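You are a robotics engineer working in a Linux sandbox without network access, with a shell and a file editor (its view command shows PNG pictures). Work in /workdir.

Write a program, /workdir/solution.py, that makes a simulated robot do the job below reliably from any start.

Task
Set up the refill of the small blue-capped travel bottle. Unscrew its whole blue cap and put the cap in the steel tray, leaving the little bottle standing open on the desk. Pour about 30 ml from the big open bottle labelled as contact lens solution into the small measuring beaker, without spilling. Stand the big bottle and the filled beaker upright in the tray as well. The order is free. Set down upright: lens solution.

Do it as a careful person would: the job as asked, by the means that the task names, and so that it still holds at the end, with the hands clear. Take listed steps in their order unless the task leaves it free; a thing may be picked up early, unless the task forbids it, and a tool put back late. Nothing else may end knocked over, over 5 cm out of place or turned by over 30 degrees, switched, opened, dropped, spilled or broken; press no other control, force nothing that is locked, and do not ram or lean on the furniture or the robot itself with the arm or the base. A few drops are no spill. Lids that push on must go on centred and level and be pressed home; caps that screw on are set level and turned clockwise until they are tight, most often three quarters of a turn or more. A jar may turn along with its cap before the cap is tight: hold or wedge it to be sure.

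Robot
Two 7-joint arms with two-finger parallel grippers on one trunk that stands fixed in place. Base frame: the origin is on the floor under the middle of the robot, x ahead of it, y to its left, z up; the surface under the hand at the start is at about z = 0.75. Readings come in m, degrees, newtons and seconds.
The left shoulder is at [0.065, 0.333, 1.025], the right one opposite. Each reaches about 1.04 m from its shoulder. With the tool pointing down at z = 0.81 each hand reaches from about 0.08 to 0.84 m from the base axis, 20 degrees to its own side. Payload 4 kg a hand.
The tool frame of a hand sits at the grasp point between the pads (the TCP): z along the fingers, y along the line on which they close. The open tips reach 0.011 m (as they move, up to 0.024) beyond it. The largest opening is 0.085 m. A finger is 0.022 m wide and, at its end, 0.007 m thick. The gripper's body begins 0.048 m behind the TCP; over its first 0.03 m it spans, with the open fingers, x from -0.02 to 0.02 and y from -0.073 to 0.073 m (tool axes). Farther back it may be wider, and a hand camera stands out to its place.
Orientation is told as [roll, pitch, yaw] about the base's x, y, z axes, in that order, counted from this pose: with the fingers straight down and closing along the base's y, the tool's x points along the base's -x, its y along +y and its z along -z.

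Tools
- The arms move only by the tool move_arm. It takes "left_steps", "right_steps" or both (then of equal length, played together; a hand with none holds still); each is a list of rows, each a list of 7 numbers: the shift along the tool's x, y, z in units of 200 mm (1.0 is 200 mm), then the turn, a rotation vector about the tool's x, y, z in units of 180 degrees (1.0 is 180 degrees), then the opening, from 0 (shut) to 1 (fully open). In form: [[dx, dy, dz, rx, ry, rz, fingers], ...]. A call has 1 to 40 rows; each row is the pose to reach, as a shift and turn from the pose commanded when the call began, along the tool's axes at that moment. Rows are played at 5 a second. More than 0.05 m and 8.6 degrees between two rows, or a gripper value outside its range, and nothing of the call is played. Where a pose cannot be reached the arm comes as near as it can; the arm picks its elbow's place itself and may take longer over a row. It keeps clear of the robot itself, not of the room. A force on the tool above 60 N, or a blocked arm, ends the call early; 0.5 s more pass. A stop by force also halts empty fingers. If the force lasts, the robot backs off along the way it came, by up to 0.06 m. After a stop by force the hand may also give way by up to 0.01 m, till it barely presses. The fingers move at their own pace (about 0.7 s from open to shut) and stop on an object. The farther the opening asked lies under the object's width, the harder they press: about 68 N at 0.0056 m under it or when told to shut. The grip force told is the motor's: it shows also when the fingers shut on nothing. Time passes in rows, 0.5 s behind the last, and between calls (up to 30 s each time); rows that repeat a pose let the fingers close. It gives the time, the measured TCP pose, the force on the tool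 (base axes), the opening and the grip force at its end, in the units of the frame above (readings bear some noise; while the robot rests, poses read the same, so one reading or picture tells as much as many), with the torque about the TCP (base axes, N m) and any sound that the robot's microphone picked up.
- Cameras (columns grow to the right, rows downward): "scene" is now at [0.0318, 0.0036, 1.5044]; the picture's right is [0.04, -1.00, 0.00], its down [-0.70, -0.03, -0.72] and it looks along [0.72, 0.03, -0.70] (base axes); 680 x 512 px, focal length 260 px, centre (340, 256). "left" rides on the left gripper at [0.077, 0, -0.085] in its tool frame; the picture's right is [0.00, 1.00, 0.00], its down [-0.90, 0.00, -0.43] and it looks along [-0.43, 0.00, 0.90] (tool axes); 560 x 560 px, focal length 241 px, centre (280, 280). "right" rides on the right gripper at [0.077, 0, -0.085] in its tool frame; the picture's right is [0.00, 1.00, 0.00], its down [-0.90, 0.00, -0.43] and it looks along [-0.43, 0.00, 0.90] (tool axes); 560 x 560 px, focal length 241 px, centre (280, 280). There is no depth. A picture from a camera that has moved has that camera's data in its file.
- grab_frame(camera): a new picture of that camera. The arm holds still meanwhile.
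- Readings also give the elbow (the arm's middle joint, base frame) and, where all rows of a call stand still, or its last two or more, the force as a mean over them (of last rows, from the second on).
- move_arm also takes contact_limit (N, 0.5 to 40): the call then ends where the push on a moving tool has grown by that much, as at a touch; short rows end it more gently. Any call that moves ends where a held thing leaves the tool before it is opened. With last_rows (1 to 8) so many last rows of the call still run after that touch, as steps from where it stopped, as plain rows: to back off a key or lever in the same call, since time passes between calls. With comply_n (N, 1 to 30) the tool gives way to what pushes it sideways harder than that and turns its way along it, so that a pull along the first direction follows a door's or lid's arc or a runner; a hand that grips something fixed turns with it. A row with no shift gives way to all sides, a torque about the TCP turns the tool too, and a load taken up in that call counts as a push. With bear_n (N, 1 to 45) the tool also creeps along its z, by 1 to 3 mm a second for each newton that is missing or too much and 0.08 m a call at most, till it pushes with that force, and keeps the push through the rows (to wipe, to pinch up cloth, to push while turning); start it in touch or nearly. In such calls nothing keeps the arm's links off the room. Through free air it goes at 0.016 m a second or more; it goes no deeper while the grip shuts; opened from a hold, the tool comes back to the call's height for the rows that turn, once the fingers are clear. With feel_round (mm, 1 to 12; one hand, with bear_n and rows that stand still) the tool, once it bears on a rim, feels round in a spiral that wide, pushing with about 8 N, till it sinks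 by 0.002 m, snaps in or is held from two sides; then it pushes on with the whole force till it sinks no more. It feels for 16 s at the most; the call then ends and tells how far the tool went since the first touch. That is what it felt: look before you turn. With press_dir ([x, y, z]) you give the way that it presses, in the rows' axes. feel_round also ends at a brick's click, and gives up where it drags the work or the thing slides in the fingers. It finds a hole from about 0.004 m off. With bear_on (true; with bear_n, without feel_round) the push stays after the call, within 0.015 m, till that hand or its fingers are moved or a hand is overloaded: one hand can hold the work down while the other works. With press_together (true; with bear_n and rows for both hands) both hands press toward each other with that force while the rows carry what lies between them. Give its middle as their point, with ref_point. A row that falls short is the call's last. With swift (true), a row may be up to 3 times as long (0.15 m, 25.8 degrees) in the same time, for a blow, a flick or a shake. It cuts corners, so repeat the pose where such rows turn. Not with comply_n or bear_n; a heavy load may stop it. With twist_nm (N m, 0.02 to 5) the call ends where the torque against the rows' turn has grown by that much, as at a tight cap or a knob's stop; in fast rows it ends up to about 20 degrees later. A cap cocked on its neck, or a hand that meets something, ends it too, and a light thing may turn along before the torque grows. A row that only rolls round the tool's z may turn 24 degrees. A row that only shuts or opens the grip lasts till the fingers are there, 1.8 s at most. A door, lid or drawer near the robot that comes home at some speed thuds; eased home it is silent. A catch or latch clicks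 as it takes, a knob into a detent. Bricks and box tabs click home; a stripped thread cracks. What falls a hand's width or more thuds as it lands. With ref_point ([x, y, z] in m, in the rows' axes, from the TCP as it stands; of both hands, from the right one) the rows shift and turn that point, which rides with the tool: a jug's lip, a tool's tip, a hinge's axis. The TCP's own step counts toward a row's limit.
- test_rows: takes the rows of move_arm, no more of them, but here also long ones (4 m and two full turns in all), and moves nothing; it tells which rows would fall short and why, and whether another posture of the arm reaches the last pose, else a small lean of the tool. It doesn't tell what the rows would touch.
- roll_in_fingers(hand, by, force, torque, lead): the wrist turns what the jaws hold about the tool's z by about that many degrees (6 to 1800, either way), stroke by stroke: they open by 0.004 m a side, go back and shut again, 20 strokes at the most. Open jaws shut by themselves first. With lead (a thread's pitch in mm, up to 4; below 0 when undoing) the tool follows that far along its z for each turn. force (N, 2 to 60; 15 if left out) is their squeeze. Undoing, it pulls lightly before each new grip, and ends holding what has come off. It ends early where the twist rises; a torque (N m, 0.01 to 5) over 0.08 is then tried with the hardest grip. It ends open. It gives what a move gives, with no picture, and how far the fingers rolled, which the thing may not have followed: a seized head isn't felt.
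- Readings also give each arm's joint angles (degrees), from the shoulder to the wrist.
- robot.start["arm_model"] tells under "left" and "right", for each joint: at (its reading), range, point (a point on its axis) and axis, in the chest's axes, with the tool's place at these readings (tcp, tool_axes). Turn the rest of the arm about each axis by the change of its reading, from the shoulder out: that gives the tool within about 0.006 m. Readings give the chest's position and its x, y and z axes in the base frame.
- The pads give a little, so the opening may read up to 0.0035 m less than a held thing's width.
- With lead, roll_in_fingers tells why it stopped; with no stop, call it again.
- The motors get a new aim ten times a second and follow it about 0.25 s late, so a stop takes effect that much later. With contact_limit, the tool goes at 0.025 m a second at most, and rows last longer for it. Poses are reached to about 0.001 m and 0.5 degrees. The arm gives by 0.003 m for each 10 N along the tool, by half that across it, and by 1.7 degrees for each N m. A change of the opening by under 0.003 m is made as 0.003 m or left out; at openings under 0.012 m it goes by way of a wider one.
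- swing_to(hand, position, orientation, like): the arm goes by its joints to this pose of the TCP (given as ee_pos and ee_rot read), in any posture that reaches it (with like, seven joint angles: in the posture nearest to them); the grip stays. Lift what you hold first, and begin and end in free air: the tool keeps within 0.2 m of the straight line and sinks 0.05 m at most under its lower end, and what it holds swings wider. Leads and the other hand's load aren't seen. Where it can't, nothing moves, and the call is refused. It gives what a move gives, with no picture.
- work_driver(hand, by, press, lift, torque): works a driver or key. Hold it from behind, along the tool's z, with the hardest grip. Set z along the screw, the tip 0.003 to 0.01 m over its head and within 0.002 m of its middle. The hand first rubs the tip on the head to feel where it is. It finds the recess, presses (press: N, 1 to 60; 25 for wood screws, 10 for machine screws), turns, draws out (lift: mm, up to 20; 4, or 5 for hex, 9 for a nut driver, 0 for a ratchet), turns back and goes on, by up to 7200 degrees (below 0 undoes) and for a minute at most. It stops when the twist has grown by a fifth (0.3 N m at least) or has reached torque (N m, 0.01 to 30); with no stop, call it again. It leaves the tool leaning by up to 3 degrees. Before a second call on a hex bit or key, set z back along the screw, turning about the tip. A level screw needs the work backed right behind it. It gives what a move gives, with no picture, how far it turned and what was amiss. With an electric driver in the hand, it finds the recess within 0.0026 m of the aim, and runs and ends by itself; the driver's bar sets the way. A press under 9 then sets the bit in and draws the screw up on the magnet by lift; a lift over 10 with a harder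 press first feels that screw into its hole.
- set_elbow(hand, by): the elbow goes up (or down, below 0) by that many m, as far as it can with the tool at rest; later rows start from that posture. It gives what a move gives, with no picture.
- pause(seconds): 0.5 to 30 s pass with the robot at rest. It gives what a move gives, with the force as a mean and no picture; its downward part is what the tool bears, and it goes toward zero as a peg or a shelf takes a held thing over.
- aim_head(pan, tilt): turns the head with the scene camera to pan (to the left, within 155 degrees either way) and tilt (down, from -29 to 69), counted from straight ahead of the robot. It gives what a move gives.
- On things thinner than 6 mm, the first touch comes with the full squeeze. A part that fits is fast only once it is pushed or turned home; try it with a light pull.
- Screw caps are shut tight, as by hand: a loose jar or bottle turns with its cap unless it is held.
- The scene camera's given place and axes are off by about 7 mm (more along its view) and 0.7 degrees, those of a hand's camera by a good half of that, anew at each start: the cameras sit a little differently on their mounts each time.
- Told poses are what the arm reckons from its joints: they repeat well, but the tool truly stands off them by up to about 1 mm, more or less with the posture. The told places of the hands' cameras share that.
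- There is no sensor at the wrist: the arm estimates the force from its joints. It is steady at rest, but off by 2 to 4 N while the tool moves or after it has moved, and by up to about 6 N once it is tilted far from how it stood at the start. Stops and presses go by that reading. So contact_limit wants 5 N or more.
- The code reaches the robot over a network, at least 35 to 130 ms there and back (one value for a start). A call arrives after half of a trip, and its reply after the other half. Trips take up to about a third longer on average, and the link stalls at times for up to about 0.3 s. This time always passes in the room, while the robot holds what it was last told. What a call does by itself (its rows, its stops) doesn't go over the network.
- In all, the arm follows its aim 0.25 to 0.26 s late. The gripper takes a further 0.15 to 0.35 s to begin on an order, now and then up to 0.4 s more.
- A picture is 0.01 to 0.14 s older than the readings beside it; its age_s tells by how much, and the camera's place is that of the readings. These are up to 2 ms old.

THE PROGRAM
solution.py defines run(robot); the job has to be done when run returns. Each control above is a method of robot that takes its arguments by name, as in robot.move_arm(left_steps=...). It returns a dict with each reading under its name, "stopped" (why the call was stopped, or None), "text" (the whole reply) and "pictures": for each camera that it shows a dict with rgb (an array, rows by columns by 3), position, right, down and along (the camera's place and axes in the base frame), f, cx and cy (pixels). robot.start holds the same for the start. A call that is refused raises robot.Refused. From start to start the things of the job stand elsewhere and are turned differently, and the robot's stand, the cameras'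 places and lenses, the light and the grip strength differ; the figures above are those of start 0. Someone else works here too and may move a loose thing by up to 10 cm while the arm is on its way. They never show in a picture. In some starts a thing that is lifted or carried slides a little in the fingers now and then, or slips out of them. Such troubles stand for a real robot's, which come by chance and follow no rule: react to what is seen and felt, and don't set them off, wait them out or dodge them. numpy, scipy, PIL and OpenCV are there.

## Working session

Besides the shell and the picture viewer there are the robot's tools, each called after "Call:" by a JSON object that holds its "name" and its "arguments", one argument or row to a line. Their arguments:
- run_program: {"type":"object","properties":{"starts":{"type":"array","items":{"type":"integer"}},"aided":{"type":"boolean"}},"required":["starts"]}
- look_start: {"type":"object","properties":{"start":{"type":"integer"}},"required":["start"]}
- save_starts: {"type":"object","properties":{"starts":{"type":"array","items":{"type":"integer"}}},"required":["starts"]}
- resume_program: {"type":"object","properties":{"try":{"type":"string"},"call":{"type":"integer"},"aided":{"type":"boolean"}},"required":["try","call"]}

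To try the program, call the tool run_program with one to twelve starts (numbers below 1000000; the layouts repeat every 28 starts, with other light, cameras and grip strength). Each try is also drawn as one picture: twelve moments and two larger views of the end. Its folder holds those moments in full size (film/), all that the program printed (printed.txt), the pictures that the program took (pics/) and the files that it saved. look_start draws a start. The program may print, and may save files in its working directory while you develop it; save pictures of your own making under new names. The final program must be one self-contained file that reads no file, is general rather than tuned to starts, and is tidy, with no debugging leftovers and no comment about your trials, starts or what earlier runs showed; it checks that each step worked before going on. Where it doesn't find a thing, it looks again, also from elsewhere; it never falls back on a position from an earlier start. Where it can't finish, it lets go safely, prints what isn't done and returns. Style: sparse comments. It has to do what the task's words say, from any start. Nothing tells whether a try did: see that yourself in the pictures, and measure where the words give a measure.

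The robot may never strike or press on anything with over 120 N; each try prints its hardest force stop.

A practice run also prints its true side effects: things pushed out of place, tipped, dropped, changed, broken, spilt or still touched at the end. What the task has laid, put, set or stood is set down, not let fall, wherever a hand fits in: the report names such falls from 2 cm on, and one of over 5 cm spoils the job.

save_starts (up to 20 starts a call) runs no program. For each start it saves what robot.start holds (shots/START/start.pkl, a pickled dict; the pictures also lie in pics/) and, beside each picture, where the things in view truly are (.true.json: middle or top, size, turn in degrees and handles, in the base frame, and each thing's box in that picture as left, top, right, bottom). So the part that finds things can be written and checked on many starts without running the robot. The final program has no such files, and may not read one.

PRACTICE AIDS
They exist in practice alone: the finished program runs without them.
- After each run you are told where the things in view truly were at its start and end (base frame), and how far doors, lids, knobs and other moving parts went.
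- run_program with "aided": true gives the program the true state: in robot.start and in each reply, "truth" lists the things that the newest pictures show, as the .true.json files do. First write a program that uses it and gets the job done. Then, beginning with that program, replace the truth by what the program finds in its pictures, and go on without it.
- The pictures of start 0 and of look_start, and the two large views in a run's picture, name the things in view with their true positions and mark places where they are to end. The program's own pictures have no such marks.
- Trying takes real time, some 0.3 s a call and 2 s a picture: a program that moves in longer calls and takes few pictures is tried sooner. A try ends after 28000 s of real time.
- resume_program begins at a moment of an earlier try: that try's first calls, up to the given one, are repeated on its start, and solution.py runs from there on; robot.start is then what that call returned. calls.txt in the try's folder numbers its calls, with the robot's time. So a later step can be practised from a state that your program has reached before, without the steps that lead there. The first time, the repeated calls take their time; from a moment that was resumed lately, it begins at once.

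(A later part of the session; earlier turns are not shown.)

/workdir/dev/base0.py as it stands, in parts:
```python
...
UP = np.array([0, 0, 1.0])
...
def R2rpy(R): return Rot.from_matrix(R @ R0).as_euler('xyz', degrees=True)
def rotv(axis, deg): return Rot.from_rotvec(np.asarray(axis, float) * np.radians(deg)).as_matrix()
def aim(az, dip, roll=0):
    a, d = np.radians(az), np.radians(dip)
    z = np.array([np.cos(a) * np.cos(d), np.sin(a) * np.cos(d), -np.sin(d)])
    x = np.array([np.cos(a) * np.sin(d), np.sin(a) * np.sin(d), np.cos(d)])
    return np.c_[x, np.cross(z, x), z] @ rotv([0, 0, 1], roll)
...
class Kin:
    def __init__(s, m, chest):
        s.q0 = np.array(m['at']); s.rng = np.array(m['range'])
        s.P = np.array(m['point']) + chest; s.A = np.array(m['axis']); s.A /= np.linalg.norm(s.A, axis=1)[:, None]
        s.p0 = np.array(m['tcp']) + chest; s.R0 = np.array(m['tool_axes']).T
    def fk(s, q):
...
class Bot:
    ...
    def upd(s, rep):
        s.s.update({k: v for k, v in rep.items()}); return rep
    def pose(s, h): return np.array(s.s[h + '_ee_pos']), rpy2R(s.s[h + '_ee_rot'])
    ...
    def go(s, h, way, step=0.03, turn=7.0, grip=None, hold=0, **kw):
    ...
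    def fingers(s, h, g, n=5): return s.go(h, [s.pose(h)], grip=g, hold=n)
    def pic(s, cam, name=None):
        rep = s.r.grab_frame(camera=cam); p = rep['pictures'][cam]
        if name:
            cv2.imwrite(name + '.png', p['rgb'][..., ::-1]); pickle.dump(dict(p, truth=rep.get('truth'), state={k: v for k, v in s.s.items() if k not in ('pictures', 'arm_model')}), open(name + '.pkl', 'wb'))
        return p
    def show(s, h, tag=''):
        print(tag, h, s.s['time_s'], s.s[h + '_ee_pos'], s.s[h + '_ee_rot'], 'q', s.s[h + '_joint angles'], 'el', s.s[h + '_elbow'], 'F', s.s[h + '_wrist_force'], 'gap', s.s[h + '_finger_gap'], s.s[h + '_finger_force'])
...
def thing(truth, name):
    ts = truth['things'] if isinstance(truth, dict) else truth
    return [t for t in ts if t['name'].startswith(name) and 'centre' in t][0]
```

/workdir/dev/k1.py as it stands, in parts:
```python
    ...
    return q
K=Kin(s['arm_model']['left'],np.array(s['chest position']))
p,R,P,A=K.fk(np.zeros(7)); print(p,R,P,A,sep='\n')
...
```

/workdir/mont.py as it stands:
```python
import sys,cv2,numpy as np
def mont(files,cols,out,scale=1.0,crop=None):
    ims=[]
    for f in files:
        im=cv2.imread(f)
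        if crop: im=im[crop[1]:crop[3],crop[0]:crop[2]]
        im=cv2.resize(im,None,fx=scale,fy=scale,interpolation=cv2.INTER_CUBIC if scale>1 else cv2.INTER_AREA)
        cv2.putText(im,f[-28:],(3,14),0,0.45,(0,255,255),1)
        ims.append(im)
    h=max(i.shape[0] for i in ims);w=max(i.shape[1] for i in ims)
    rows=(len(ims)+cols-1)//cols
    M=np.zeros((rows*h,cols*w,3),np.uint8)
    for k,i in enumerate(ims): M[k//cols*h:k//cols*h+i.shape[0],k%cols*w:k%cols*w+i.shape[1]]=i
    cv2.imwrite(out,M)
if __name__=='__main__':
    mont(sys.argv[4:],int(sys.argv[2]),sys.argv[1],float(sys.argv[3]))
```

View /workdir/v/a.png

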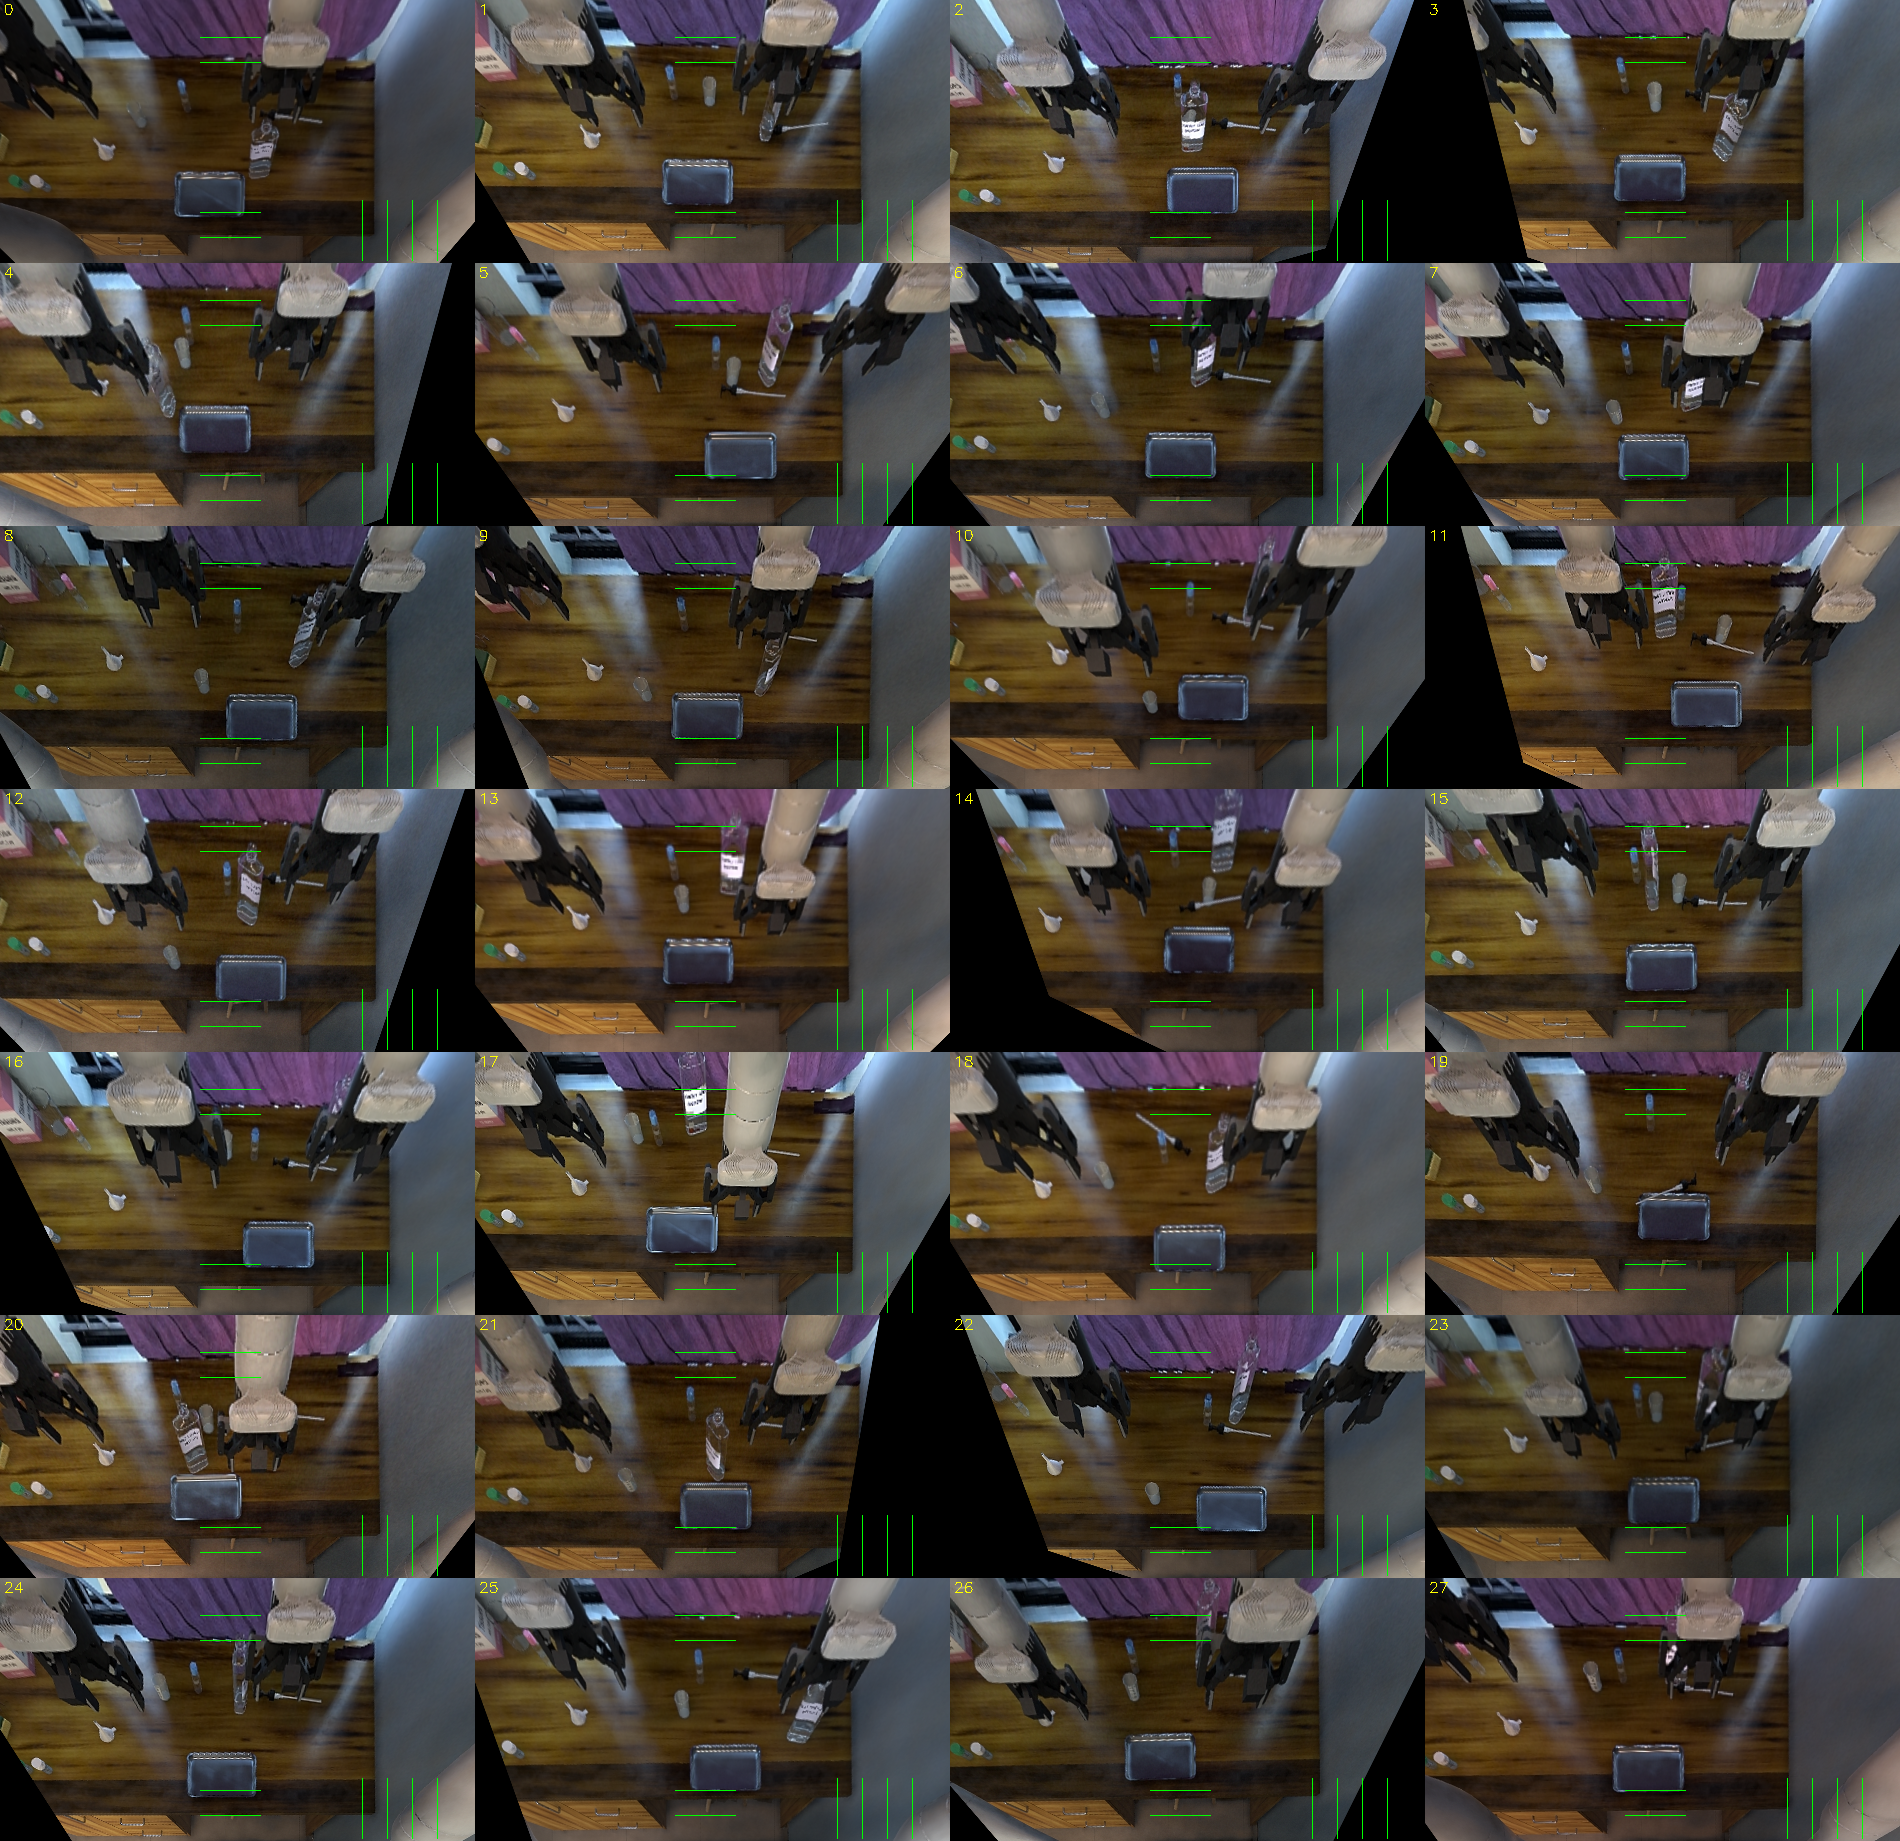

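```bash
cd /workdir; cat > dev/kin.py <<'E'
def skew(v):
    K = np.zeros(v.shape[:-1] + (3, 3))
    K[..., 0, 1], K[..., 0, 2], K[..., 1, 2] = -v[..., 2], v[..., 1], -v[..., 0]
    return K - np.swapaxes(K, -1, -2)
class Chain:
    def __init__(s, model, chest):
        s.at = np.array(model['at']); s.lo, s.hi = np.array(model['range']).T
        s.point = np.array(model['point']) + chest
        s.axis = np.array(model['axis']); s.axis /= np.linalg.norm(s.axis, axis=1)[:, None]
        s.tcp = np.array(model['tcp']) + chest
        s.tool = Rot.from_matrix(np.array(model['tool_axes']).T).as_matrix()
        s.K = skew(s.axis); s.KK = s.K @ s.K
    def fk(s, Q):
        a = np.radians(Q - s.at)[..., None, None]
        Rs = np.eye(3) + np.sin(a) * s.K + (1 - np.cos(a)) * s.KK
        R = np.tile(np.eye(3), (len(Q), 1, 1)); t = np.zeros((len(Q), 3)); P = []; A = []
        for i in range(7):
            P.append(R @ s.point[i] + t); A.append(R @ s.axis[i])
            R = R @ Rs[:, i]; t = P[-1] - R @ s.point[i]
        return R @ s.tcp + t, R @ s.tool, np.stack(P, 1), np.stack(A, 1)
    def step(s, Q, p, R, damp=1e-4, cap=25.0):
        pc, Rc, P, A = s.fk(Q)
        J = np.concatenate([np.cross(A, pc[:, None] - P), A], 2)
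        e = np.concatenate([p - pc, Rot.from_matrix(R @ Rc.transpose(0, 2, 1)).as_rotvec()], 1)
        d = np.degrees(J @ np.linalg.solve(J.transpose(0, 2, 1) @ J + damp * np.eye(6), e[..., None]))[..., 0]
        d *= np.minimum(1, cap / (np.abs(d).max(1, keepdims=True) + 1e-9))
        return np.clip(Q + d, s.lo, s.hi), np.linalg.norm(e * [1, 1, 1, .2, .2, .2], axis=1)
    def solve(s, p, R, n=300, seed=0):
        Q = np.random.default_rng(seed).uniform(s.lo, s.hi, (n, 7)) * [0.6, 0.8, 0.7, 1, 0.7, 0.8, 0.7]
        Q[:, 1] = np.abs(Q[:, 1])
        for _ in range(40): Q, e = s.step(Q, p, R, 1e-3)
        return Q[e < 0.001]
    def track(s, Q, poses):
        out, err = [], []
        for p, R in poses:
            for _ in range(3): Q, e = s.step(Q, p, R)
            out.append(Q); err.append(e)
        return np.array(out), np.array(err)
def line(way, step=0.03, turn=7.0):
    p, R = way[0]; out = []
    for p1, R1 in way[1:]:
        rv = Rot.from_matrix(R.T @ R1).as_rotvec()
        n = max(1, int(np.ceil(max(np.linalg.norm(p1 - p) / step, np.degrees(np.linalg.norm(rv)) / turn))))
        out += [(p + (p1 - p) * k / n, R @ Rot.from_rotvec(rv * k / n).as_matrix()) for k in range(1, n + 1)]
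        p, R = np.array(p1, float), R1
    return out
def margins(C, Q):
    p, R, P, A = C.fk(Q)
    wall = np.minimum(P[:, 3, 1] - 0.09, P[:, 5, 1] - 0.08) + 0.55
    desk = np.minimum(P[:, 3, 2] - 0.09, P[:, 5, 2] - 0.08) - 0.75
    lim = np.minimum(Q - C.lo, C.hi - Q).min(1)
    return wall, desk, lim, P[:, 3]
def best_posture(C, way, verbose=True):
    Q = C.solve(*way[0]); T, err = C.track(Q, line(way) if len(way) > 1 else way)
    T = np.concatenate([Q[None], T]); n = T.shape[:2]
    wall, desk, lim, el = margins(C, T.reshape(-1, 7))
    wall, desk, lim = (v.reshape(n).min(0) for v in (wall, desk, lim)); el = el.reshape(n + (3,))
    move = np.abs(np.diff(T, axis=0)).sum((0, 2))
    sc = np.minimum(wall, 0.08) * 300 + np.minimum(desk, 0.08) * 300 + np.minimum(lim, 25) - err.max(0) * 3000 - move * 0.02 + el[..., 2].min(0) * 20 - (Q[:, 1] < 0) * 10
    k = np.argmax(sc)
    if verbose: print('posture', Q[k].round(), 'end', T[-1, k].round(), 'wall %.3f desk %.3f lim %.0f err %.4f' % (wall[k], desk[k], lim[k], err[:, k].max()), el[0, k].round(2), el[-1, k].round(2))
    return Q[k]
def swing(b, h, pose, like):
    rep = b.upd(b.r.swing_to(hand=h, position=[float(v) for v in pose[0]], orientation=[float(v) for v in R2rpy(pose[1])], like=[float(v) for v in like]))
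    b.show(h, 'swing'); return rep
def chains(st): return {h: Chain(st['arm_model'][h], np.array(st['chest position'])) for h in ('left', 'right')}
V = lambda *a: np.array(a, float)
E
cat > dev/e2.py <<'E'
def run(robot):
    b = Bot(robot); C = chains(robot.start)
    T = robot.start['truth']
    def where(n, cam='scene'):
        t = robot.grab_frame(camera=cam)['truth']; t = thing(t, n); print(t); return np.array(t['centre']), t['yaw']
    big, yaw = np.array(thing(T, 'lens s')['centre']), thing(T, 'lens s')['yaw']
    bk = np.array(thing(T, 'meas')['centre'])
    way = [(V(0.55, -0.2, 1.08), aim(0, 25)), (big + [-0.1, 0, 0], aim(0, 10)), (big, aim(0, 10)), (V(0.68, -0.08, 0.93), aim(0, 10))]
    swing(b, 'right', way[0], best_posture(C['right'], way))
    way = [(V(0.6, 0.2, 1.05), aim(-25, 25)), (bk + [0, 0, 0.02], aim(-25, 25)), (V(0.68, 0.05, 0.85), aim(-60, 25))]
    swing(b, 'left', way[0], best_posture(C['left'], way))
    b.pic('left', 'L0'); b.pic('right', 'R0')
    for i, (d, z, az, dip) in enumerate([(0.15, 1.02, 0, 25), (0.12, 0.95, 0, 10), (0.12, 0.86, 0, 10)]):
        b.go('right', [(V(big[0] - d, big[1], z), aim(az, dip))]); b.show('right'); b.pic('right', 'big%d' % i)
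    big, yaw = where('lens s', 'right')
    b.go('left', [(V(big[0] - 0.06, big[1] + 0.12, 0.93), aim(-60, 10))]); b.show('left'); b.pic('left', 'bigL1')
    b.go('left', [(V(big[0] - 0.06, big[1] + 0.12, 0.86), aim(-60, 10))]); b.show('left'); b.pic('left', 'bigL2')
    b.go('left', [(V(0.7, 0.1, 0.9), aim(-25, 25))]); b.show('left'); b.pic('left', 'bk0')
    bk, _ = where('meas', 'left')
    R = aim(-25, 25)
    b.go('left', [(V(bk[0], bk[1], 0.798) - R[:, 2] * 0.08, R)]); b.pic('left', 'bk1')
    bk, _ = where('meas', 'left')
    b.go('left', [(V(bk[0], bk[1], 0.798) - R[:, 2] * 0.06, R), (V(bk[0], bk[1], 0.798), R)], step=0.015); b.pic('left', 'bk2')
    for g in (0.05, 0.046, 0.043):
        b.fingers('left', g / 0.085); b.show('left', 'grip %.3f' % g)
    b.pic('left', 'bk3')
    b.go('left', [(V(bk[0], bk[1], 0.85), R), (V(0.68, 0.05, 0.85), aim(-60, 25))], step=0.015, turn=4); b.show('left'); b.pic('left', 'bk4')
    big, yaw = where('lens s', 'right')
    az = (yaw + 90) % 180 - 90; R = aim(az, 10); G = V(big[0], big[1], 0.85) - aim(az, 0)[:, 2] * 0.004
    b.go('right', [(G - R[:, 2] * 0.09, R), (G, R)], step=0.015); b.show('right'); b.pic('right', 'bg0')
    for g in (0.044, 0.04, 0.036):
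        b.fingers('right', g / 0.085); b.show('right', 'grip %.3f' % g)
    b.pic('right', 'bg1')
    b.go('right', [(G + [0, 0, 0.05], R), (V(0.676, -0.09, 0.9), aim(0, 10))], step=0.015); b.show('right'); b.pic('right', 'bg2'); b.pic('left', 'bgL'); b.pic('scene', 'sc')
    print(robot.grab_frame(camera='scene')['truth'])
E
cat dev/base0.py dev/kin.py dev/e2.py > solution.py
```

```text
(no output)
```

Call:
{"name": "run_program", "arguments": {
  "starts": [1],
  "aided": true
}}

```text
start 1: the program ran to its end; ended at 58 s after 41 calls; force stops 0; side effects: solution bottle is still touched; beaker is still touched; picture: runs/004_start1/film.png
truly, at the start (base frame, m): blue-capped travel bottle middle [0.879, 0.154, 0.79], turned -80.0 degrees; steel tray top [0.52, 0.058, 0.753], turned -92.0 degrees; lens solution bottle middle [0.741, -0.214, 0.856], turned -1.0 degrees; measuring beaker middle [0.861, 0.011, 0.781], turned 39.0 degrees; steel tray middle [0.52, 0.058, 0.759], turned -90.0 degrees
truly, at the end (base frame, m): blue-capped travel bottle middle [0.879, 0.154, 0.79], turned -80.0 degrees; steel tray top [0.52, 0.058, 0.753], turned -92.0 degrees; lens solution bottle middle [0.68, -0.09, 0.906], turned 0.0 degrees; measuring beaker middle [0.68, 0.05, 0.833], turned 5.0 degrees; steel tray middle [0.52, 0.058, 0.759], turned -90.0 degrees; blue flip lid middle [0.879, 0.154, 0.837], turned to -0.0 degrees (shut 0.0, open 150.0); bottle cap middle [0.879, 0.154, 0.824], turned -80.0 degrees; screw pump middle [0.747, -0.354, 0.767], turned -172.0 degrees; funnel middle [0.7, 0.479, 0.781], turned -50.0 degrees
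truly, parts that move: blue flip lid turns from 0 (shut) to 150 (open) degrees: -0 at the start, -0 to -0 on the way, -0 at the end; pump head slides from 0 (shut) to 13 (open) mm: -0 at the start, -0 to -0 on the way, -0 at the end
1, 0.355, 1.1019] F [0.2, 1.1, 1.5] gap 0.0488 30.3
 left 43.6 [0.6799, 0.0505, 0.8496] [0.0, 65.0, 120.0] q [-30.7, 79.0, -65.2, 97.8, 7.7, -2.5, 72.6] el [0.4101, 0.5479, 1.1111] F [1.8, -1.0, -0.1] gap 0.0488 30.1
{'name': 'lens solution bottle', 'centre': [0.741, -0.214, 0.856], 'size': [0.082, 0.043, 0.212], 'yaw': -1.0, 'tilt': 0, 'foot_top_z': [0.75, 0.962]}
 right 46.2 [0.7377, -0.2141, 0.8498] [0.9, 80.2, -180.0] q [18.6, 62.9, 1.1, 114.0, -18.9, -77.0, 0.2] el [0.4169, -0.216, 1.2161] F [3.2, 1.6, 0.7] gap 0.0851 0.1
grip 0.044 right 48.8 [0.7373, -0.2137, 0.8507] [0.6, 80.2, 179.8] q [18.6, 62.7, 1.1, 114.1, -18.9, -76.9, 0.2] el [0.416, -0.2158, 1.217] F [3.1, 1.3, 1.1] gap 0.0446 0.1
grip 0.040 right 51.3 [0.7373, -0.2138, 0.8507] [0.4, 80.2, 179.5] q [18.5, 62.7, 1.1, 114.1, -18.9, -76.9, 0.1] el [0.416, -0.2158, 1.217] F [3.1, 1.2, 1.0] gap 0.0429 20.9
grip 0.036 right 53.5 [0.7373, -0.2138, 0.8507] [0.2, 80.2, 179.4] q [18.5, 62.7, 1.1, 114.1, -18.9, -76.9, 0.1] el [0.416, -0.2158, 1.217] F [3.0, 1.1, 1.1] gap 0.0429 51.0
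 right 57.1 [0.6758, -0.0896, 0.8998] [0.6, 80.1, -179.6] q [34.0, 55.7, -5.1, 115.8, -38.7, -75.9, 9.0] el [0.351, -0.14, 1.2631] F [1.6, 0.1, -1.1] gap 0.0429 50.2
[{'name': 'blue-capped travel bottle', 'centre': [0.879, 0.154, 0.79], 'size': [0.028, 0.028, 0.08], 'yaw': -80.0, 'tilt': 0, 'foot_top_z': [0.75, 0.83]}, {'name': 'steel tray', 'top': [0.52, 0.058, 0.753], 'size': [0.24, 0.14], 'yaw': -92.0}, {'name': 'lens solution bottle', 'centre': [0.68, -0.09, 0.905], 'size': [0.082, 0.043, 0.212], 'yaw': 0.0, 'tilt': 0, 'foot_top_z': [0.799, 1.012]}, {'name': 'measuring beaker', 'centre': [0.68, 0.05, 0.833], 'size': [0.05, 0.05, 0.062], 'yaw': 5.0, 'tilt': 0, 'foot_top_z': [0.802, 0.864]}, {'name': 'steel tray', 'centre': [0.52, 0.058, 0.759], 'size': [0.27, 0.17, 0.018], 'yaw': -90.0, 'tilt': 0, 'foot_top_z': [0.75, 0.768]}, {'name': 'blue flip lid', 'centre': [0.879, 0.154, 0.837], 'moves': 'turns', 'axis': [-0.17, 0.98, 0.0], 'pivot': [0.891, 0.156, 0.834], 'now': -0.0, 'shut_open': [0.0, 150.0]}, {'name': 'bottle cap', 'centre': [0.879, 0.154, 0.824], 'size': [0.023, 0.023, 0.02], 'yaw': -80.0, 'tilt': 0, 'foot_top_z': [0.814, 0.834]}, {'name': 'screw pump', 'centre': [0.747, -0.354, 0.767], 'size': [0.031, 0.031, 0.216], 'yaw': -172.0, 'tilt': 91, 'foot_top_z': [0.744, 0.789]}, {'name': 'funnel', 'centre': [0.7, 0.479, 0.781], 'size': [0.072, 0.057, 0.063], 'yaw': -50.0, 'tilt': 180, 'foot_top_z': [0.75, 0.813]}]
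```

```bash
cd /workdir; cut -c1-230 runs/004_start1/printed.txt | head -20; python3 mont.py v/a.png 4 0.9 runs/004_start1/{big0,big1,big2,bigL1,bigL2,bk3,bg2,bgL}.png
```

```text
posture [  9.   6. -25. 132. -60. -36.  42.] end [ 23.  54. -21. 115. -38. -80.  22.] wall 0.130 desk 0.080 lim 6 err 0.0002 [ 0.1  -0.33  1.44] [ 0.37 -0.2   1.27]
swing right 7.8 [0.5496, -0.2006, 1.0799] [-0.1, 65.0, 179.9] q [7.4, 6.1, -25.9, 132.5, -59.9, -36.5, 41.5] el [0.1019, -0.331, 1.443] F [-0.8, 0.4, -1.0] gap 0.0851 0.2
posture [-51.  34. -74. 128. -20. -27.  50.] end [-31.  79. -65.  98.  14.  -3.  66.] wall 0.600 desk 0.102 lim 17 err 0.0000 [0.2  0.51 1.38] [0.41 0.55 1.11]
swing left 14.8 [0.5998, 0.1999, 1.05] [0.5, 65.1, 155.6] q [-49.8, 32.3, -71.6, 128.5, -16.9, -26.1, 45.2] el [0.1941, 0.5039, 1.384] F [-0.5, -2.8, -0.2] gap 0.0851 0.2
 right 16.4 [0.5913, -0.2134, 1.0203] [-0.2, 65.0, 179.9] q [4.5, 19.4, -24.8, 133.4, -42.3, -45.5, 27.9] el [0.198, -0.3251, 1.422] F [2.4, 1.8, 0.3] gap 0.0851 0.0
 right 18.0 [0.621, -0.2138, 0.9499] [0.2, 79.7, -179.8] q [21.7, 45.8, -3.2, 137.8, -24.2, -83.9, 0.7] el [0.3419, -0.2231, 1.318] F [2.1, -0.2, 0.3] gap 0.0851 0.1
 right 19.4 [0.6215, -0.2142, 0.8597] [0.6, 80.2, -179.6] q [22.6, 63.7, -2.0, 134.0, -23.9, -97.1, -5.3] el [0.41, -0.1902, 1.212] F [2.3, -0.1, 1.2] gap 0.0851 0.1
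{'name': 'lens solution bottle', 'centre': [0.741, -0.214, 0.856], 'size': [0.082, 0.043, 0.212], 'yaw': -1.0, 'tilt': 0, 'foot_top_z': [0.75, 0.962]}
 left 22.7 [0.6795, -0.0942, 0.9288] [0.6, 79.8, 120.4] q [-16.9, 83.1, -71.1, 95.0, 22.9, -17.8, 57.3] el [0.456, 0.46, 1.0821] F [-0.3, -0.8, 0.6] gap 0.0851 0.0
 left 24.2 [0.6814, -0.0934, 0.8599] [-1.6, 80.0, 118.3] q [-17.2, 93.7, -71.9, 92.3, 28.9, -17.8, 62.1] el [0.4589, 0.464, 1.0039] F [0.8, 1.0, 1.8] gap 0.0851 0.1
 left 26.6 [0.7002, 0.1002, 0.9006] [0.5, 64.9, 155.7] q [-19.9, 62.5, -57.3, 114.3, -17.2, -48.2, 59.1] el [0.4062, 0.4639, 1.2242] F [-0.5, -1.4, 0.3] gap 0.0851 0.0
{'name': 'measuring beaker', 'centre': [0.861, 0.011, 0.781], 'size': [0.05, 0.05, 0.062], 'yaw': 39.0, 'tilt': 0, 'foot_top_z': [0.75, 0.812]}
{'name': 'measuring beaker', 'centre': [0.861, 0.011, 0.781], 'size': [0.05, 0.05, 0.062], 'yaw': 39.0, 'tilt': 0, 'foot_top_z': [0.75, 0.812]}
grip 0.050 left 35.2 [0.8618, 0.011, 0.7973] [0.1, 64.8, 155.0] q [-2.4, 80.1, -49.0, 72.6, -17.1, -30.3, 64.3] el [0.4731, 0.355, 1.1019] F [0.2, 1.1, 1.3] gap 0.0505 0.1
grip 0.046 left 37.4 [0.8618, 0.0111, 0.7973] [0.0, 64.8, 155.0] q [-2.4, 80.1, -49.0, 72.7, -17.1, -30.3, 64.4] el [0.4731, 0.355, 1.1019] F [0.2, 1.1, 1.5] gap 0.0488 18.2
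grip 0.043 left 39.4 [0.8618, 0.0111, 0.7973] [0.0, 64.8, 155.0] q [-2.4, 80.1, -49.0, 72.7, -17.1, -30.3, 64.3] el [0.4731, 0.355, 1.1019] F [0.2, 1.1, 1.5] gap 0.0488 30.3
 left 43.6 [0.6799, 0.0505, 0.8496] [0.0, 65.0, 120.0] q [-30.7, 79.0, -65.2, 97.8, 7.7, -2.5, 72.6] el [0.4101, 0.5479, 1.1111] F [1.8, -1.0, -0.1] gap 0.0488 30.1
{'name': 'lens solution bottle', 'centre': [0.741, -0.214, 0.856], 'size': [0.082, 0.043, 0.212], 'yaw': -1.0, 'tilt': 0, 'foot_top_z': [0.75, 0.962]}
 right 46.2 [0.7377, -0.2141, 0.8498] [0.9, 80.2, -180.0] q [18.6, 62.9, 1.1, 114.0, -18.9, -77.0, 0.2] el [0.4169, -0.216, 1.2161] F [3.2, 1.6, 0.7] gap 0.0851 0.1
grip 0.044 right 48.8 [0.7373, -0.2137, 0.8507] [0.6, 80.2, 179.8] q [18.6, 62.7, 1.1, 114.1, -18.9, -76.9, 0.2] el [0.416, -0.2158, 1.217] F [3.1, 1.3, 1.1] gap 0.0446 0.1
```

View /workdir/v/a.png

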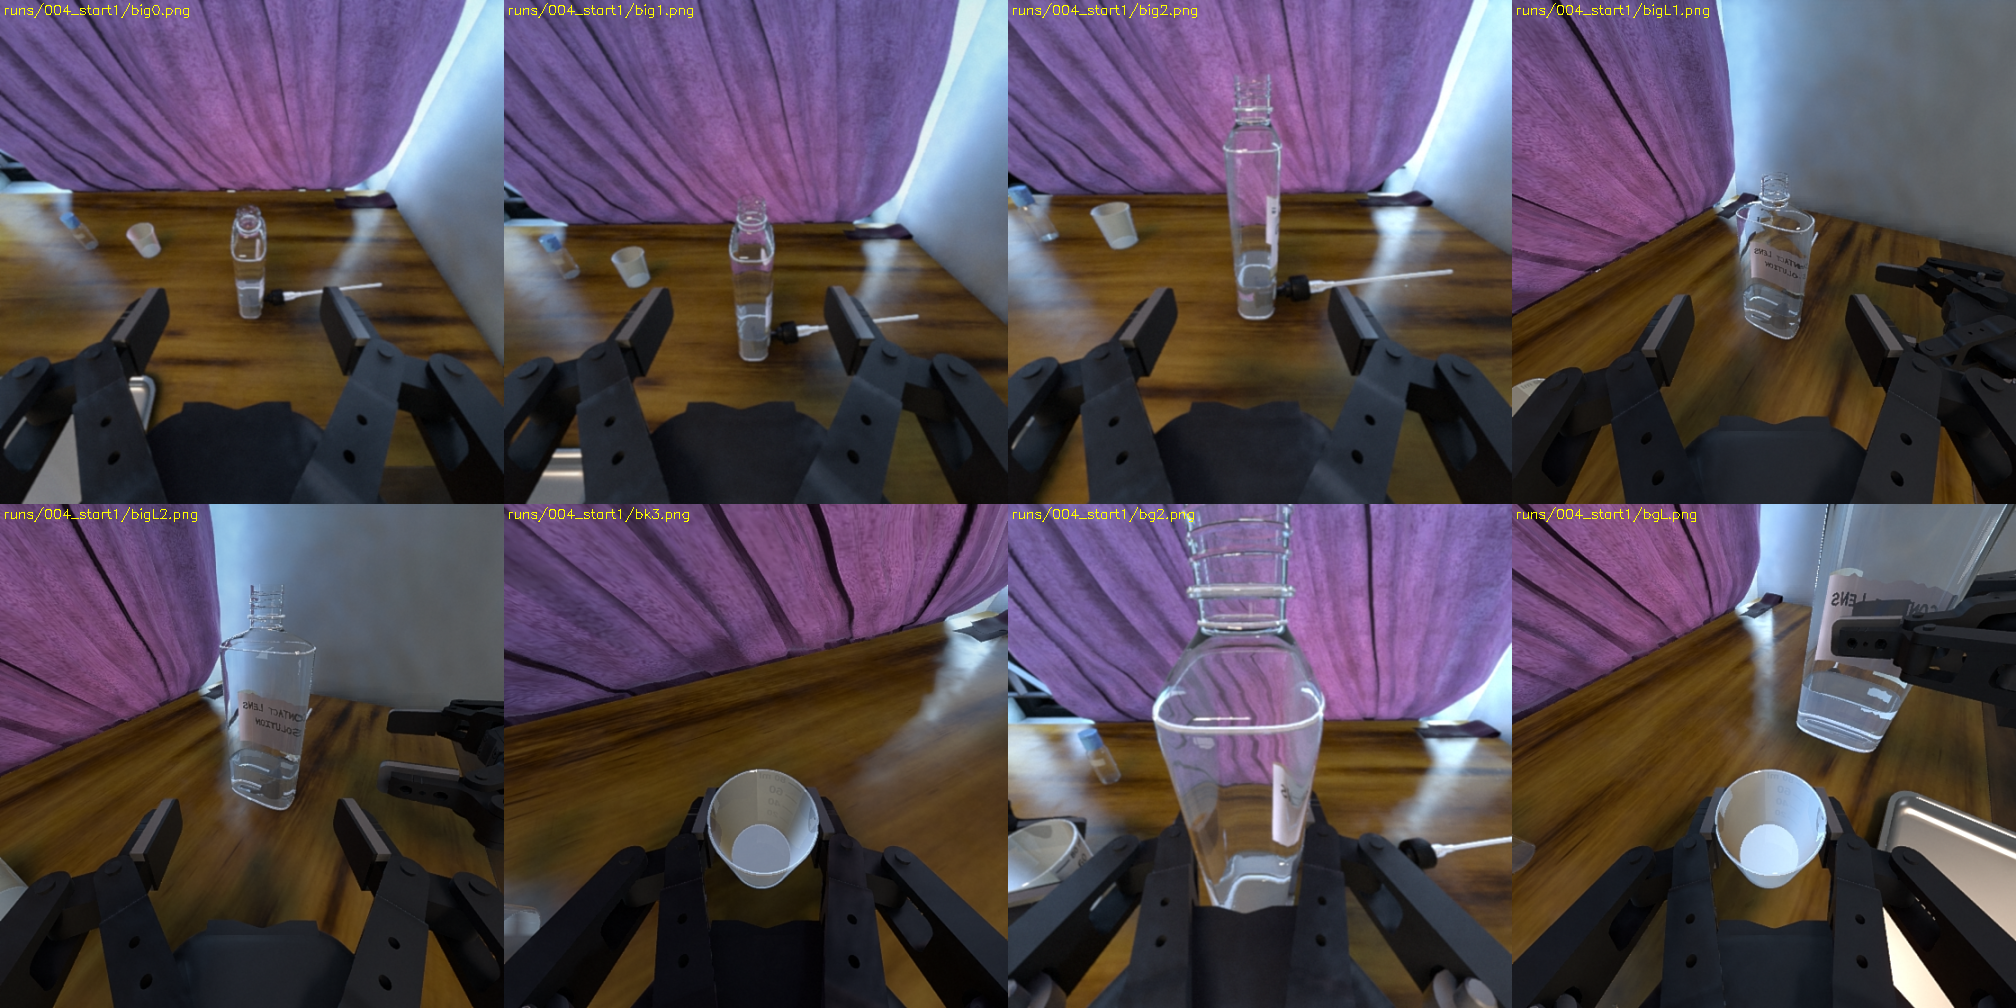

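```bash
cd /workdir; cat > dev/viz.py <<'E'
import numpy as np, cv2, pickle
def proj(p,X):
    D=np.asarray(X)-p['position']; w=D@p['along']
    return np.stack([p['cx']+p['f']*(D@p['right'])/w, p['cy']+p['f']*(D@p['down'])/w],-1)
def upright(p,c,half,z0,z1,res):
    "resample on the vertical plane through c that faces the camera"
    d=np.array([c[0],c[1],0])-p['position']*[1,1,0]; d/=np.linalg.norm(d); s=np.array([d[1],-d[0],0])
    a=np.arange(-half,half,res); z=np.arange(z1,z0,-res)
    X=np.array([c[0],c[1],0])+a[None,:,None]*s+z[:,None,None]*np.array([0,0,1.])
    uv=proj(p,X).astype('f4')-0.5
    im=cv2.remap(p['rgb'],uv[...,0],uv[...,1],cv2.INTER_CUBIC)[...,::-1].copy()
    for zz in np.arange(np.ceil(z0*100)/100,z1,0.01):
        y=int((z1-zz)/res); cv2.line(im,(0,y),(12,y),(0,255,0),1); cv2.putText(im,'%.0f'%((zz-0.75)*1000),(14,y+4),0,0.35,(0,255,0),1)
    for aa in np.arange(-0.05,0.051,0.01):
        x=int((aa+half)/res); cv2.line(im,(x,0),(x,10),(0,255,0),1)
    return im
def load(f): return pickle.load(open(f,'rb'))
E
python3 - <<'E'
exec(open('/workdir/dev/viz.py').read())
ims=[upright(load('/workdir/runs/004_start1/%s.pkl'%n),(0.741,-0.214),0.06,0.72,0.99,0.0003) for n in ('big2','bigL2','bg0')]
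ims.append(upright(load('/workdir/runs/003_start0/tb1.pkl'),(0.829,0.208),0.03,0.725,0.86,0.00015))
h=min(i.shape[0] for i in ims)
cv2.imwrite('/workdir/v/a.png',np.hstack([i[:h] for i in ims]))
E
cat > dev/e3.py <<'E'
def run(robot):
    b = Bot(robot); b.grip = {'left': 0.043 / 0.085, 'right': 0.036 / 0.085}
    p, R = b.pose('right'); pl, Rl = b.pose('left')
    lip = R.T @ V(0.004, 0.011, 0.112)
    rim = V(0.68, 0.05, 0.864)
    def at(th, up, back=0.008):
        Rt = rotv([-1, 0, 0], th) @ R
        return rim + [0, -back, up] - Rt @ lip, Rt
    def weigh(t=1.0):
        r = b.upd(robot.pause(seconds=t)); return r['left_mean force'], r['left_moment'], r['right_mean force']
    print(weigh()); print(weigh())
    b.go('right', [at(20, 0.13, 0.07), at(45, 0.09, 0.04), at(70, 0.04, 0.015), at(80, 0.025)], step=0.015, turn=3); b.show('right'); b.pic('left', 'p80'); b.pic('right', 'r80')
    w0 = weigh(); print(w0); w0 = w0[0][2]
    for th in np.arange(82, 110, 1.0):
        rep = b.go('right', [at(th, 0.018)], hold=2)
        w = weigh(); w2 = weigh()
        ax = b.pose('right')[1] @ R.T @ UP
        print(th, '%.2f' % np.degrees(np.arccos(ax[2])), rep['time_s'], rep.get('left_mean force'), w[0], w2, '%.1f ml' % ((w0 - w2[0][2]) / 0.00981), [k for k in rep if 'sound' in k or 'hear' in k])
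        if w0 - w2[0][2] > 0.02 or th % 4 == 0: b.pic('left', 'p%d' % th)
        if w0 - w2[0][2] > 0.4: break
    print(rep['text'])
    b.pic('right', 'rend'); b.pic('scene', 'send')
    b.go('right', [at(80, 0.025), at(70, 0.04, 0.015), at(45, 0.09, 0.04), at(20, 0.13, 0.07)], step=0.015, turn=3)
    print(weigh()); b.pic('left', 'pend')
E
cat dev/base0.py dev/kin.py dev/e3.py > solution.py
```

```text
(no output)
```

View /workdir/v/a.png

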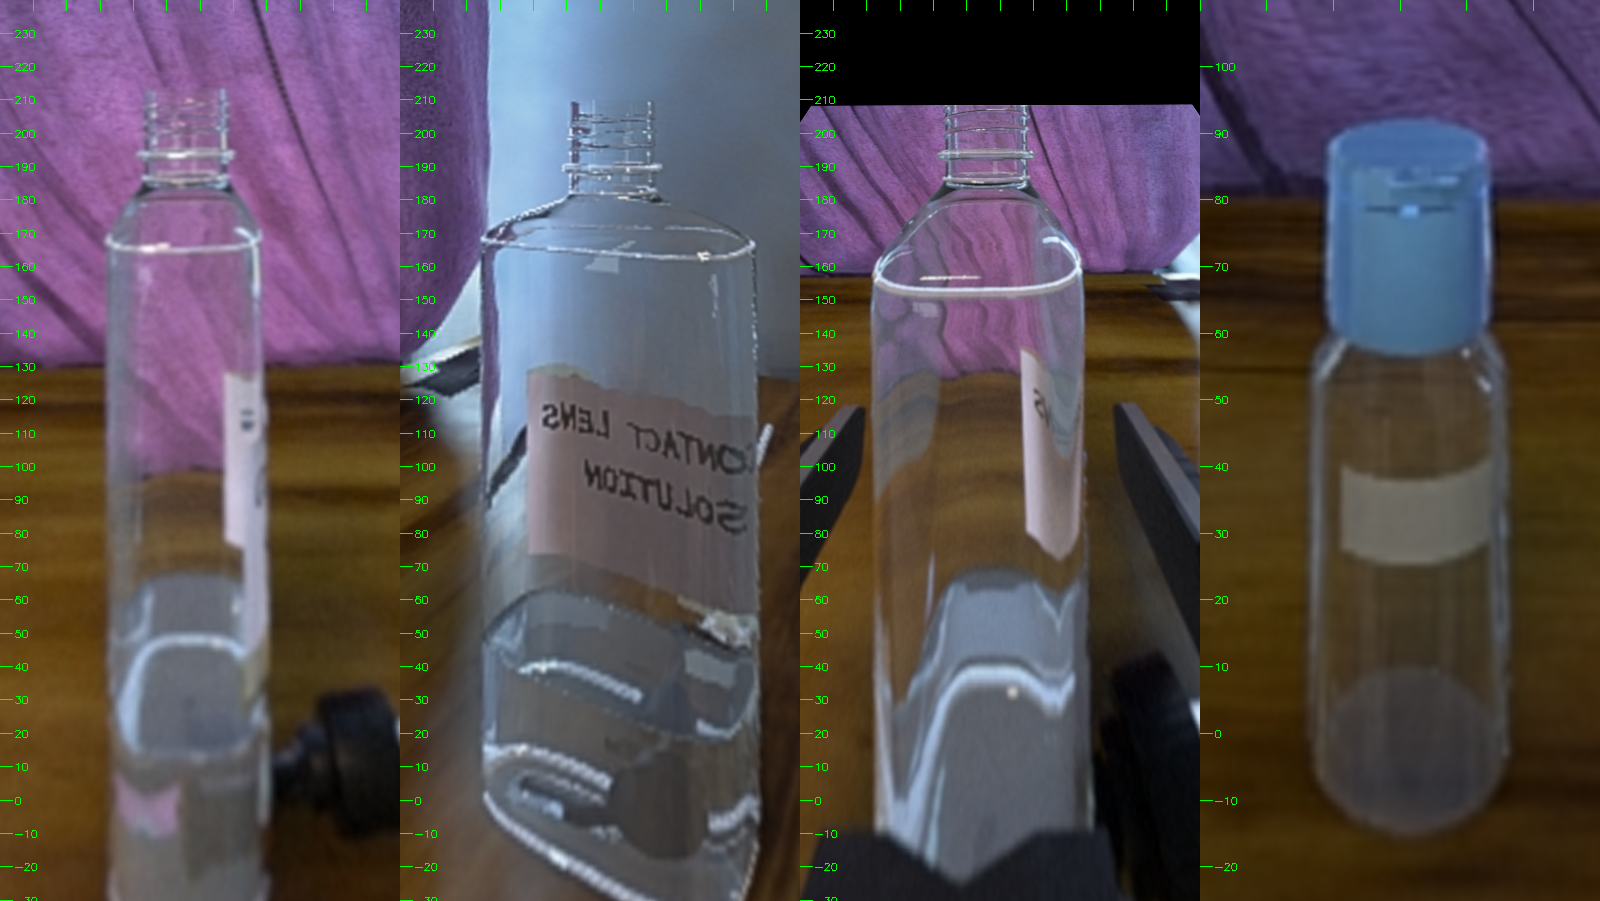

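Call:
{"name": "resume_program", "arguments": {
  "try": "004_start1",
  "call": 41,
  "aided": true
}}

```text
start 1: the program ran to its end; ended at 133 s after 53 calls; force stops 0; side effects: solution bottle is still touched; beaker is still touched; picture: runs/005_start1/film.png
truly, at the start (base frame, m): blue-capped travel bottle middle [0.879, 0.154, 0.79], turned -80.0 degrees; steel tray top [0.52, 0.058, 0.753], turned -92.0 degrees; lens solution bottle middle [0.741, -0.214, 0.856], turned -1.0 degrees; measuring beaker middle [0.861, 0.011, 0.781], turned 39.0 degrees; steel tray middle [0.52, 0.058, 0.759], turned -90.0 degrees
truly, at the end (base frame, m): blue-capped travel bottle middle [0.879, 0.154, 0.79], turned -80.0 degrees; steel tray top [0.52, 0.058, 0.753], turned -92.0 degrees; lens solution bottle middle [0.68, -0.067, 0.899], turned 0.0 degrees; measuring beaker middle [0.68, 0.051, 0.833], turned 5.0 degrees; steel tray middle [0.52, 0.058, 0.759], turned -90.0 degrees; blue flip lid middle [0.879, 0.154, 0.837], turned to -0.0 degrees (shut 0.0, open 150.0); bottle cap middle [0.879, 0.154, 0.824], turned -80.0 degrees; screw pump middle [0.747, -0.354, 0.767], turned -172.0 degrees; funnel middle [0.7, 0.479, 0.781], turned -50.0 degrees
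truly, parts that move: blue flip lid turns from 0 (shut) to 150 (open) degrees: -0 at the start, -0 to -0 on the way, -0 at the end; pump head slides from 0 (shut) to 13 (open) mm: -0 at the start, -0 to -0 on the way, -0 at the end
.65, -0.23] [1.36, -0.67, -0.2] ([1.37, -0.65, -0.15], [-0.15, 0.19, 0.11], [2.39, -0.38, -1.69]) 0.0 ml []
83.0 83.18 75.2 [1.4, -0.63, -0.2] [1.35, -0.65, -0.15] ([1.32, -0.61, -0.15], [-0.16, 0.19, 0.09], [3.12, 0.11, -2.76]) 0.0 ml []
84.0 83.87 79.7 [1.35, -0.58, -0.19] [1.36, -0.61, -0.13] ([1.39, -0.63, -0.14], [-0.13, 0.22, 0.1], [2.5, 0.46, -2.74]) -1.0 ml []
85.0 85.05 84.4 [1.4, -0.59, -0.16] [1.47, -0.6, -0.16] ([1.44, -0.58, -0.18], [-0.16, 0.21, 0.09], [2.7, -0.51, -2.46]) 3.1 ml []
86.0 85.93 89.0 [1.45, -0.59, -0.11] [1.49, -0.59, -0.12] ([1.54, -0.6, -0.11], [-0.14, 0.22, 0.08], [2.25, 0.51, -2.25]) -4.1 ml []
87.0 86.91 93.5 [1.56, -0.6, -0.08] [1.6, -0.62, -0.09] ([1.55, -0.57, -0.09], [-0.15, 0.21, 0.07], [1.17, 0.76, -1.73]) -6.1 ml []
88.0 88.19 98.0 [1.56, -0.58, -0.16] [1.54, -0.59, -0.16] ([1.56, -0.61, -0.15], [-0.18, 0.17, 0.09], [0.6, 0.34, -1.85]) 0.0 ml []
89.0 89.06 102.6 [1.55, -0.59, -0.13] [1.56, -0.58, -0.14] ([1.57, -0.57, -0.14], [-0.19, 0.18, 0.12], [2.96, -0.23, -0.34]) -1.0 ml []
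90.0 89.96 107.1 [1.61, -0.53, -0.15] [1.6, -0.53, -0.16] ([1.59, -0.56, -0.12], [-0.14, 0.21, 0.1], [2.8, -0.57, -1.44]) -3.1 ml []
91.0 90.89 111.6 [1.64, -0.58, -0.15] [1.63, -0.61, -0.19] ([1.66, -0.6, -0.24], [-0.15, 0.23, 0.07], [1.79, -0.21, -1.36]) 9.2 ml []
92.0 92.18 116.3 [1.67, -0.62, -0.24] [1.69, -0.6, -0.38] ([1.74, -0.62, -0.47], [-0.13, 0.23, 0.06], [1.9, -0.45, -1.19]) 32.6 ml []
93.0 92.78 121.0 [1.76, -0.56, -0.51] [1.75, -0.55, -0.57] ([1.76, -0.55, -0.6], [-0.17, 0.2, 0.06], [2.28, -1.01, 0.19]) 45.9 ml []
time_s: 121.0
left_ee_pos: [0.6801, 0.05, 0.8494]
left_ee_rot: [0.1, 65.0, 120.1]
left_wrist_force: [1.8, -0.5, -0.5]
left_mean force: [1.76, -0.56, -0.51]
left_moment: [-0.13, 0.22, 0.06]
left_finger_gap: 0.0488
left_finger_force: 30.4
left_joint angles: [-30.6, 78.9, -65.1, 97.8, 7.7, -2.6, 72.6]
left_elbow: [0.4099, 0.548, 1.111]
right_ee_pos: [0.6756, -0.0689, 0.8986]
right_ee_rot: [90.7, -2.8, -99.7]
right_wrist_force: [2.3, -1.1, 0.2]
right_mean force: [2.19, -0.92, 0.05]
right_moment: [0.04, 0.24, 0.25]
right_finger_gap: 0.0429
right_finger_force: 50.6
right_joint angles: [56.9, 66.0, 17.1, 104.6, -61.1, -72.1, 94.1]
right_elbow: [0.275, -0.011, 1.195]
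right joints allow a turn about the tool's z of: [320.0, -260.0]
chest position: [0.0001, 0.0001, 1.0248]
chest axes: [[1.0, 0.0, 0.0], [0.0, 1.0, 0.0], [0.0, 0.0, 1.0]]
head pan, tilt: [-7.3, 49.2]
([1.57, -0.81, -0.79], [-0.16, 0.19, 0.1], [1.41, 0.12, -0.46])
```

```bash
cd /workdir; head -5 runs/005_start1/printed.txt | cut -c1-200; ls runs/005_start1/*.png; python3 - <<'E'
import sys; sys.path.insert(0,'/workdir')
from mont import mont
r='/workdir/runs/005_start1/'
mont([r+n+'.png' for n in ('p80','p88','p91','p92','p93','pend')],3,'/workdir/v/a.png',2.2,(140,160,430,450))
mont([r+n+'.png' for n in ('p93','rend','send')],3,'/workdir/v/b.png',1)
E
```

```text
([1.57, -0.86, -0.35], [-0.15, 0.22, 0.1], [1.77, 0.04, -0.99])
([1.59, -0.84, -0.33], [-0.13, 0.21, 0.15], [1.79, 0.06, -0.97])
 right 67.5 [0.6759, -0.0699, 0.8804] [88.5, 10.0, -99.8] q [54.3, 66.3, 13.6, 104.4, -59.7, -72.8, 82.0] el [0.2901, -0.0201, 1.192] F [1.9, 0.7, -1.5] gap 0.0429 50.4
([1.38, -0.67, -0.15], [-0.17, 0.15, 0.14], [2.0, 0.55, -1.63])
82.0 81.86 70.7 [1.39, -0.65, -0.23] [1.36, -0.67, -0.2] ([1.37, -0.65, -0.15], [-0.15, 0.19, 0.11], [2.39, -0.38, -1.69]) 0.0 ml []
runs/005_start1/film.png
runs/005_start1/p80.png
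runs/005_start1/p84.png
runs/005_start1/p85.png
runs/005_start1/p88.png
runs/005_start1/p91.png
runs/005_start1/p92.png
runs/005_start1/p93.png
runs/005_start1/pend.png
runs/005_start1/r80.png
runs/005_start1/rend.png
runs/005_start1/send.png
```

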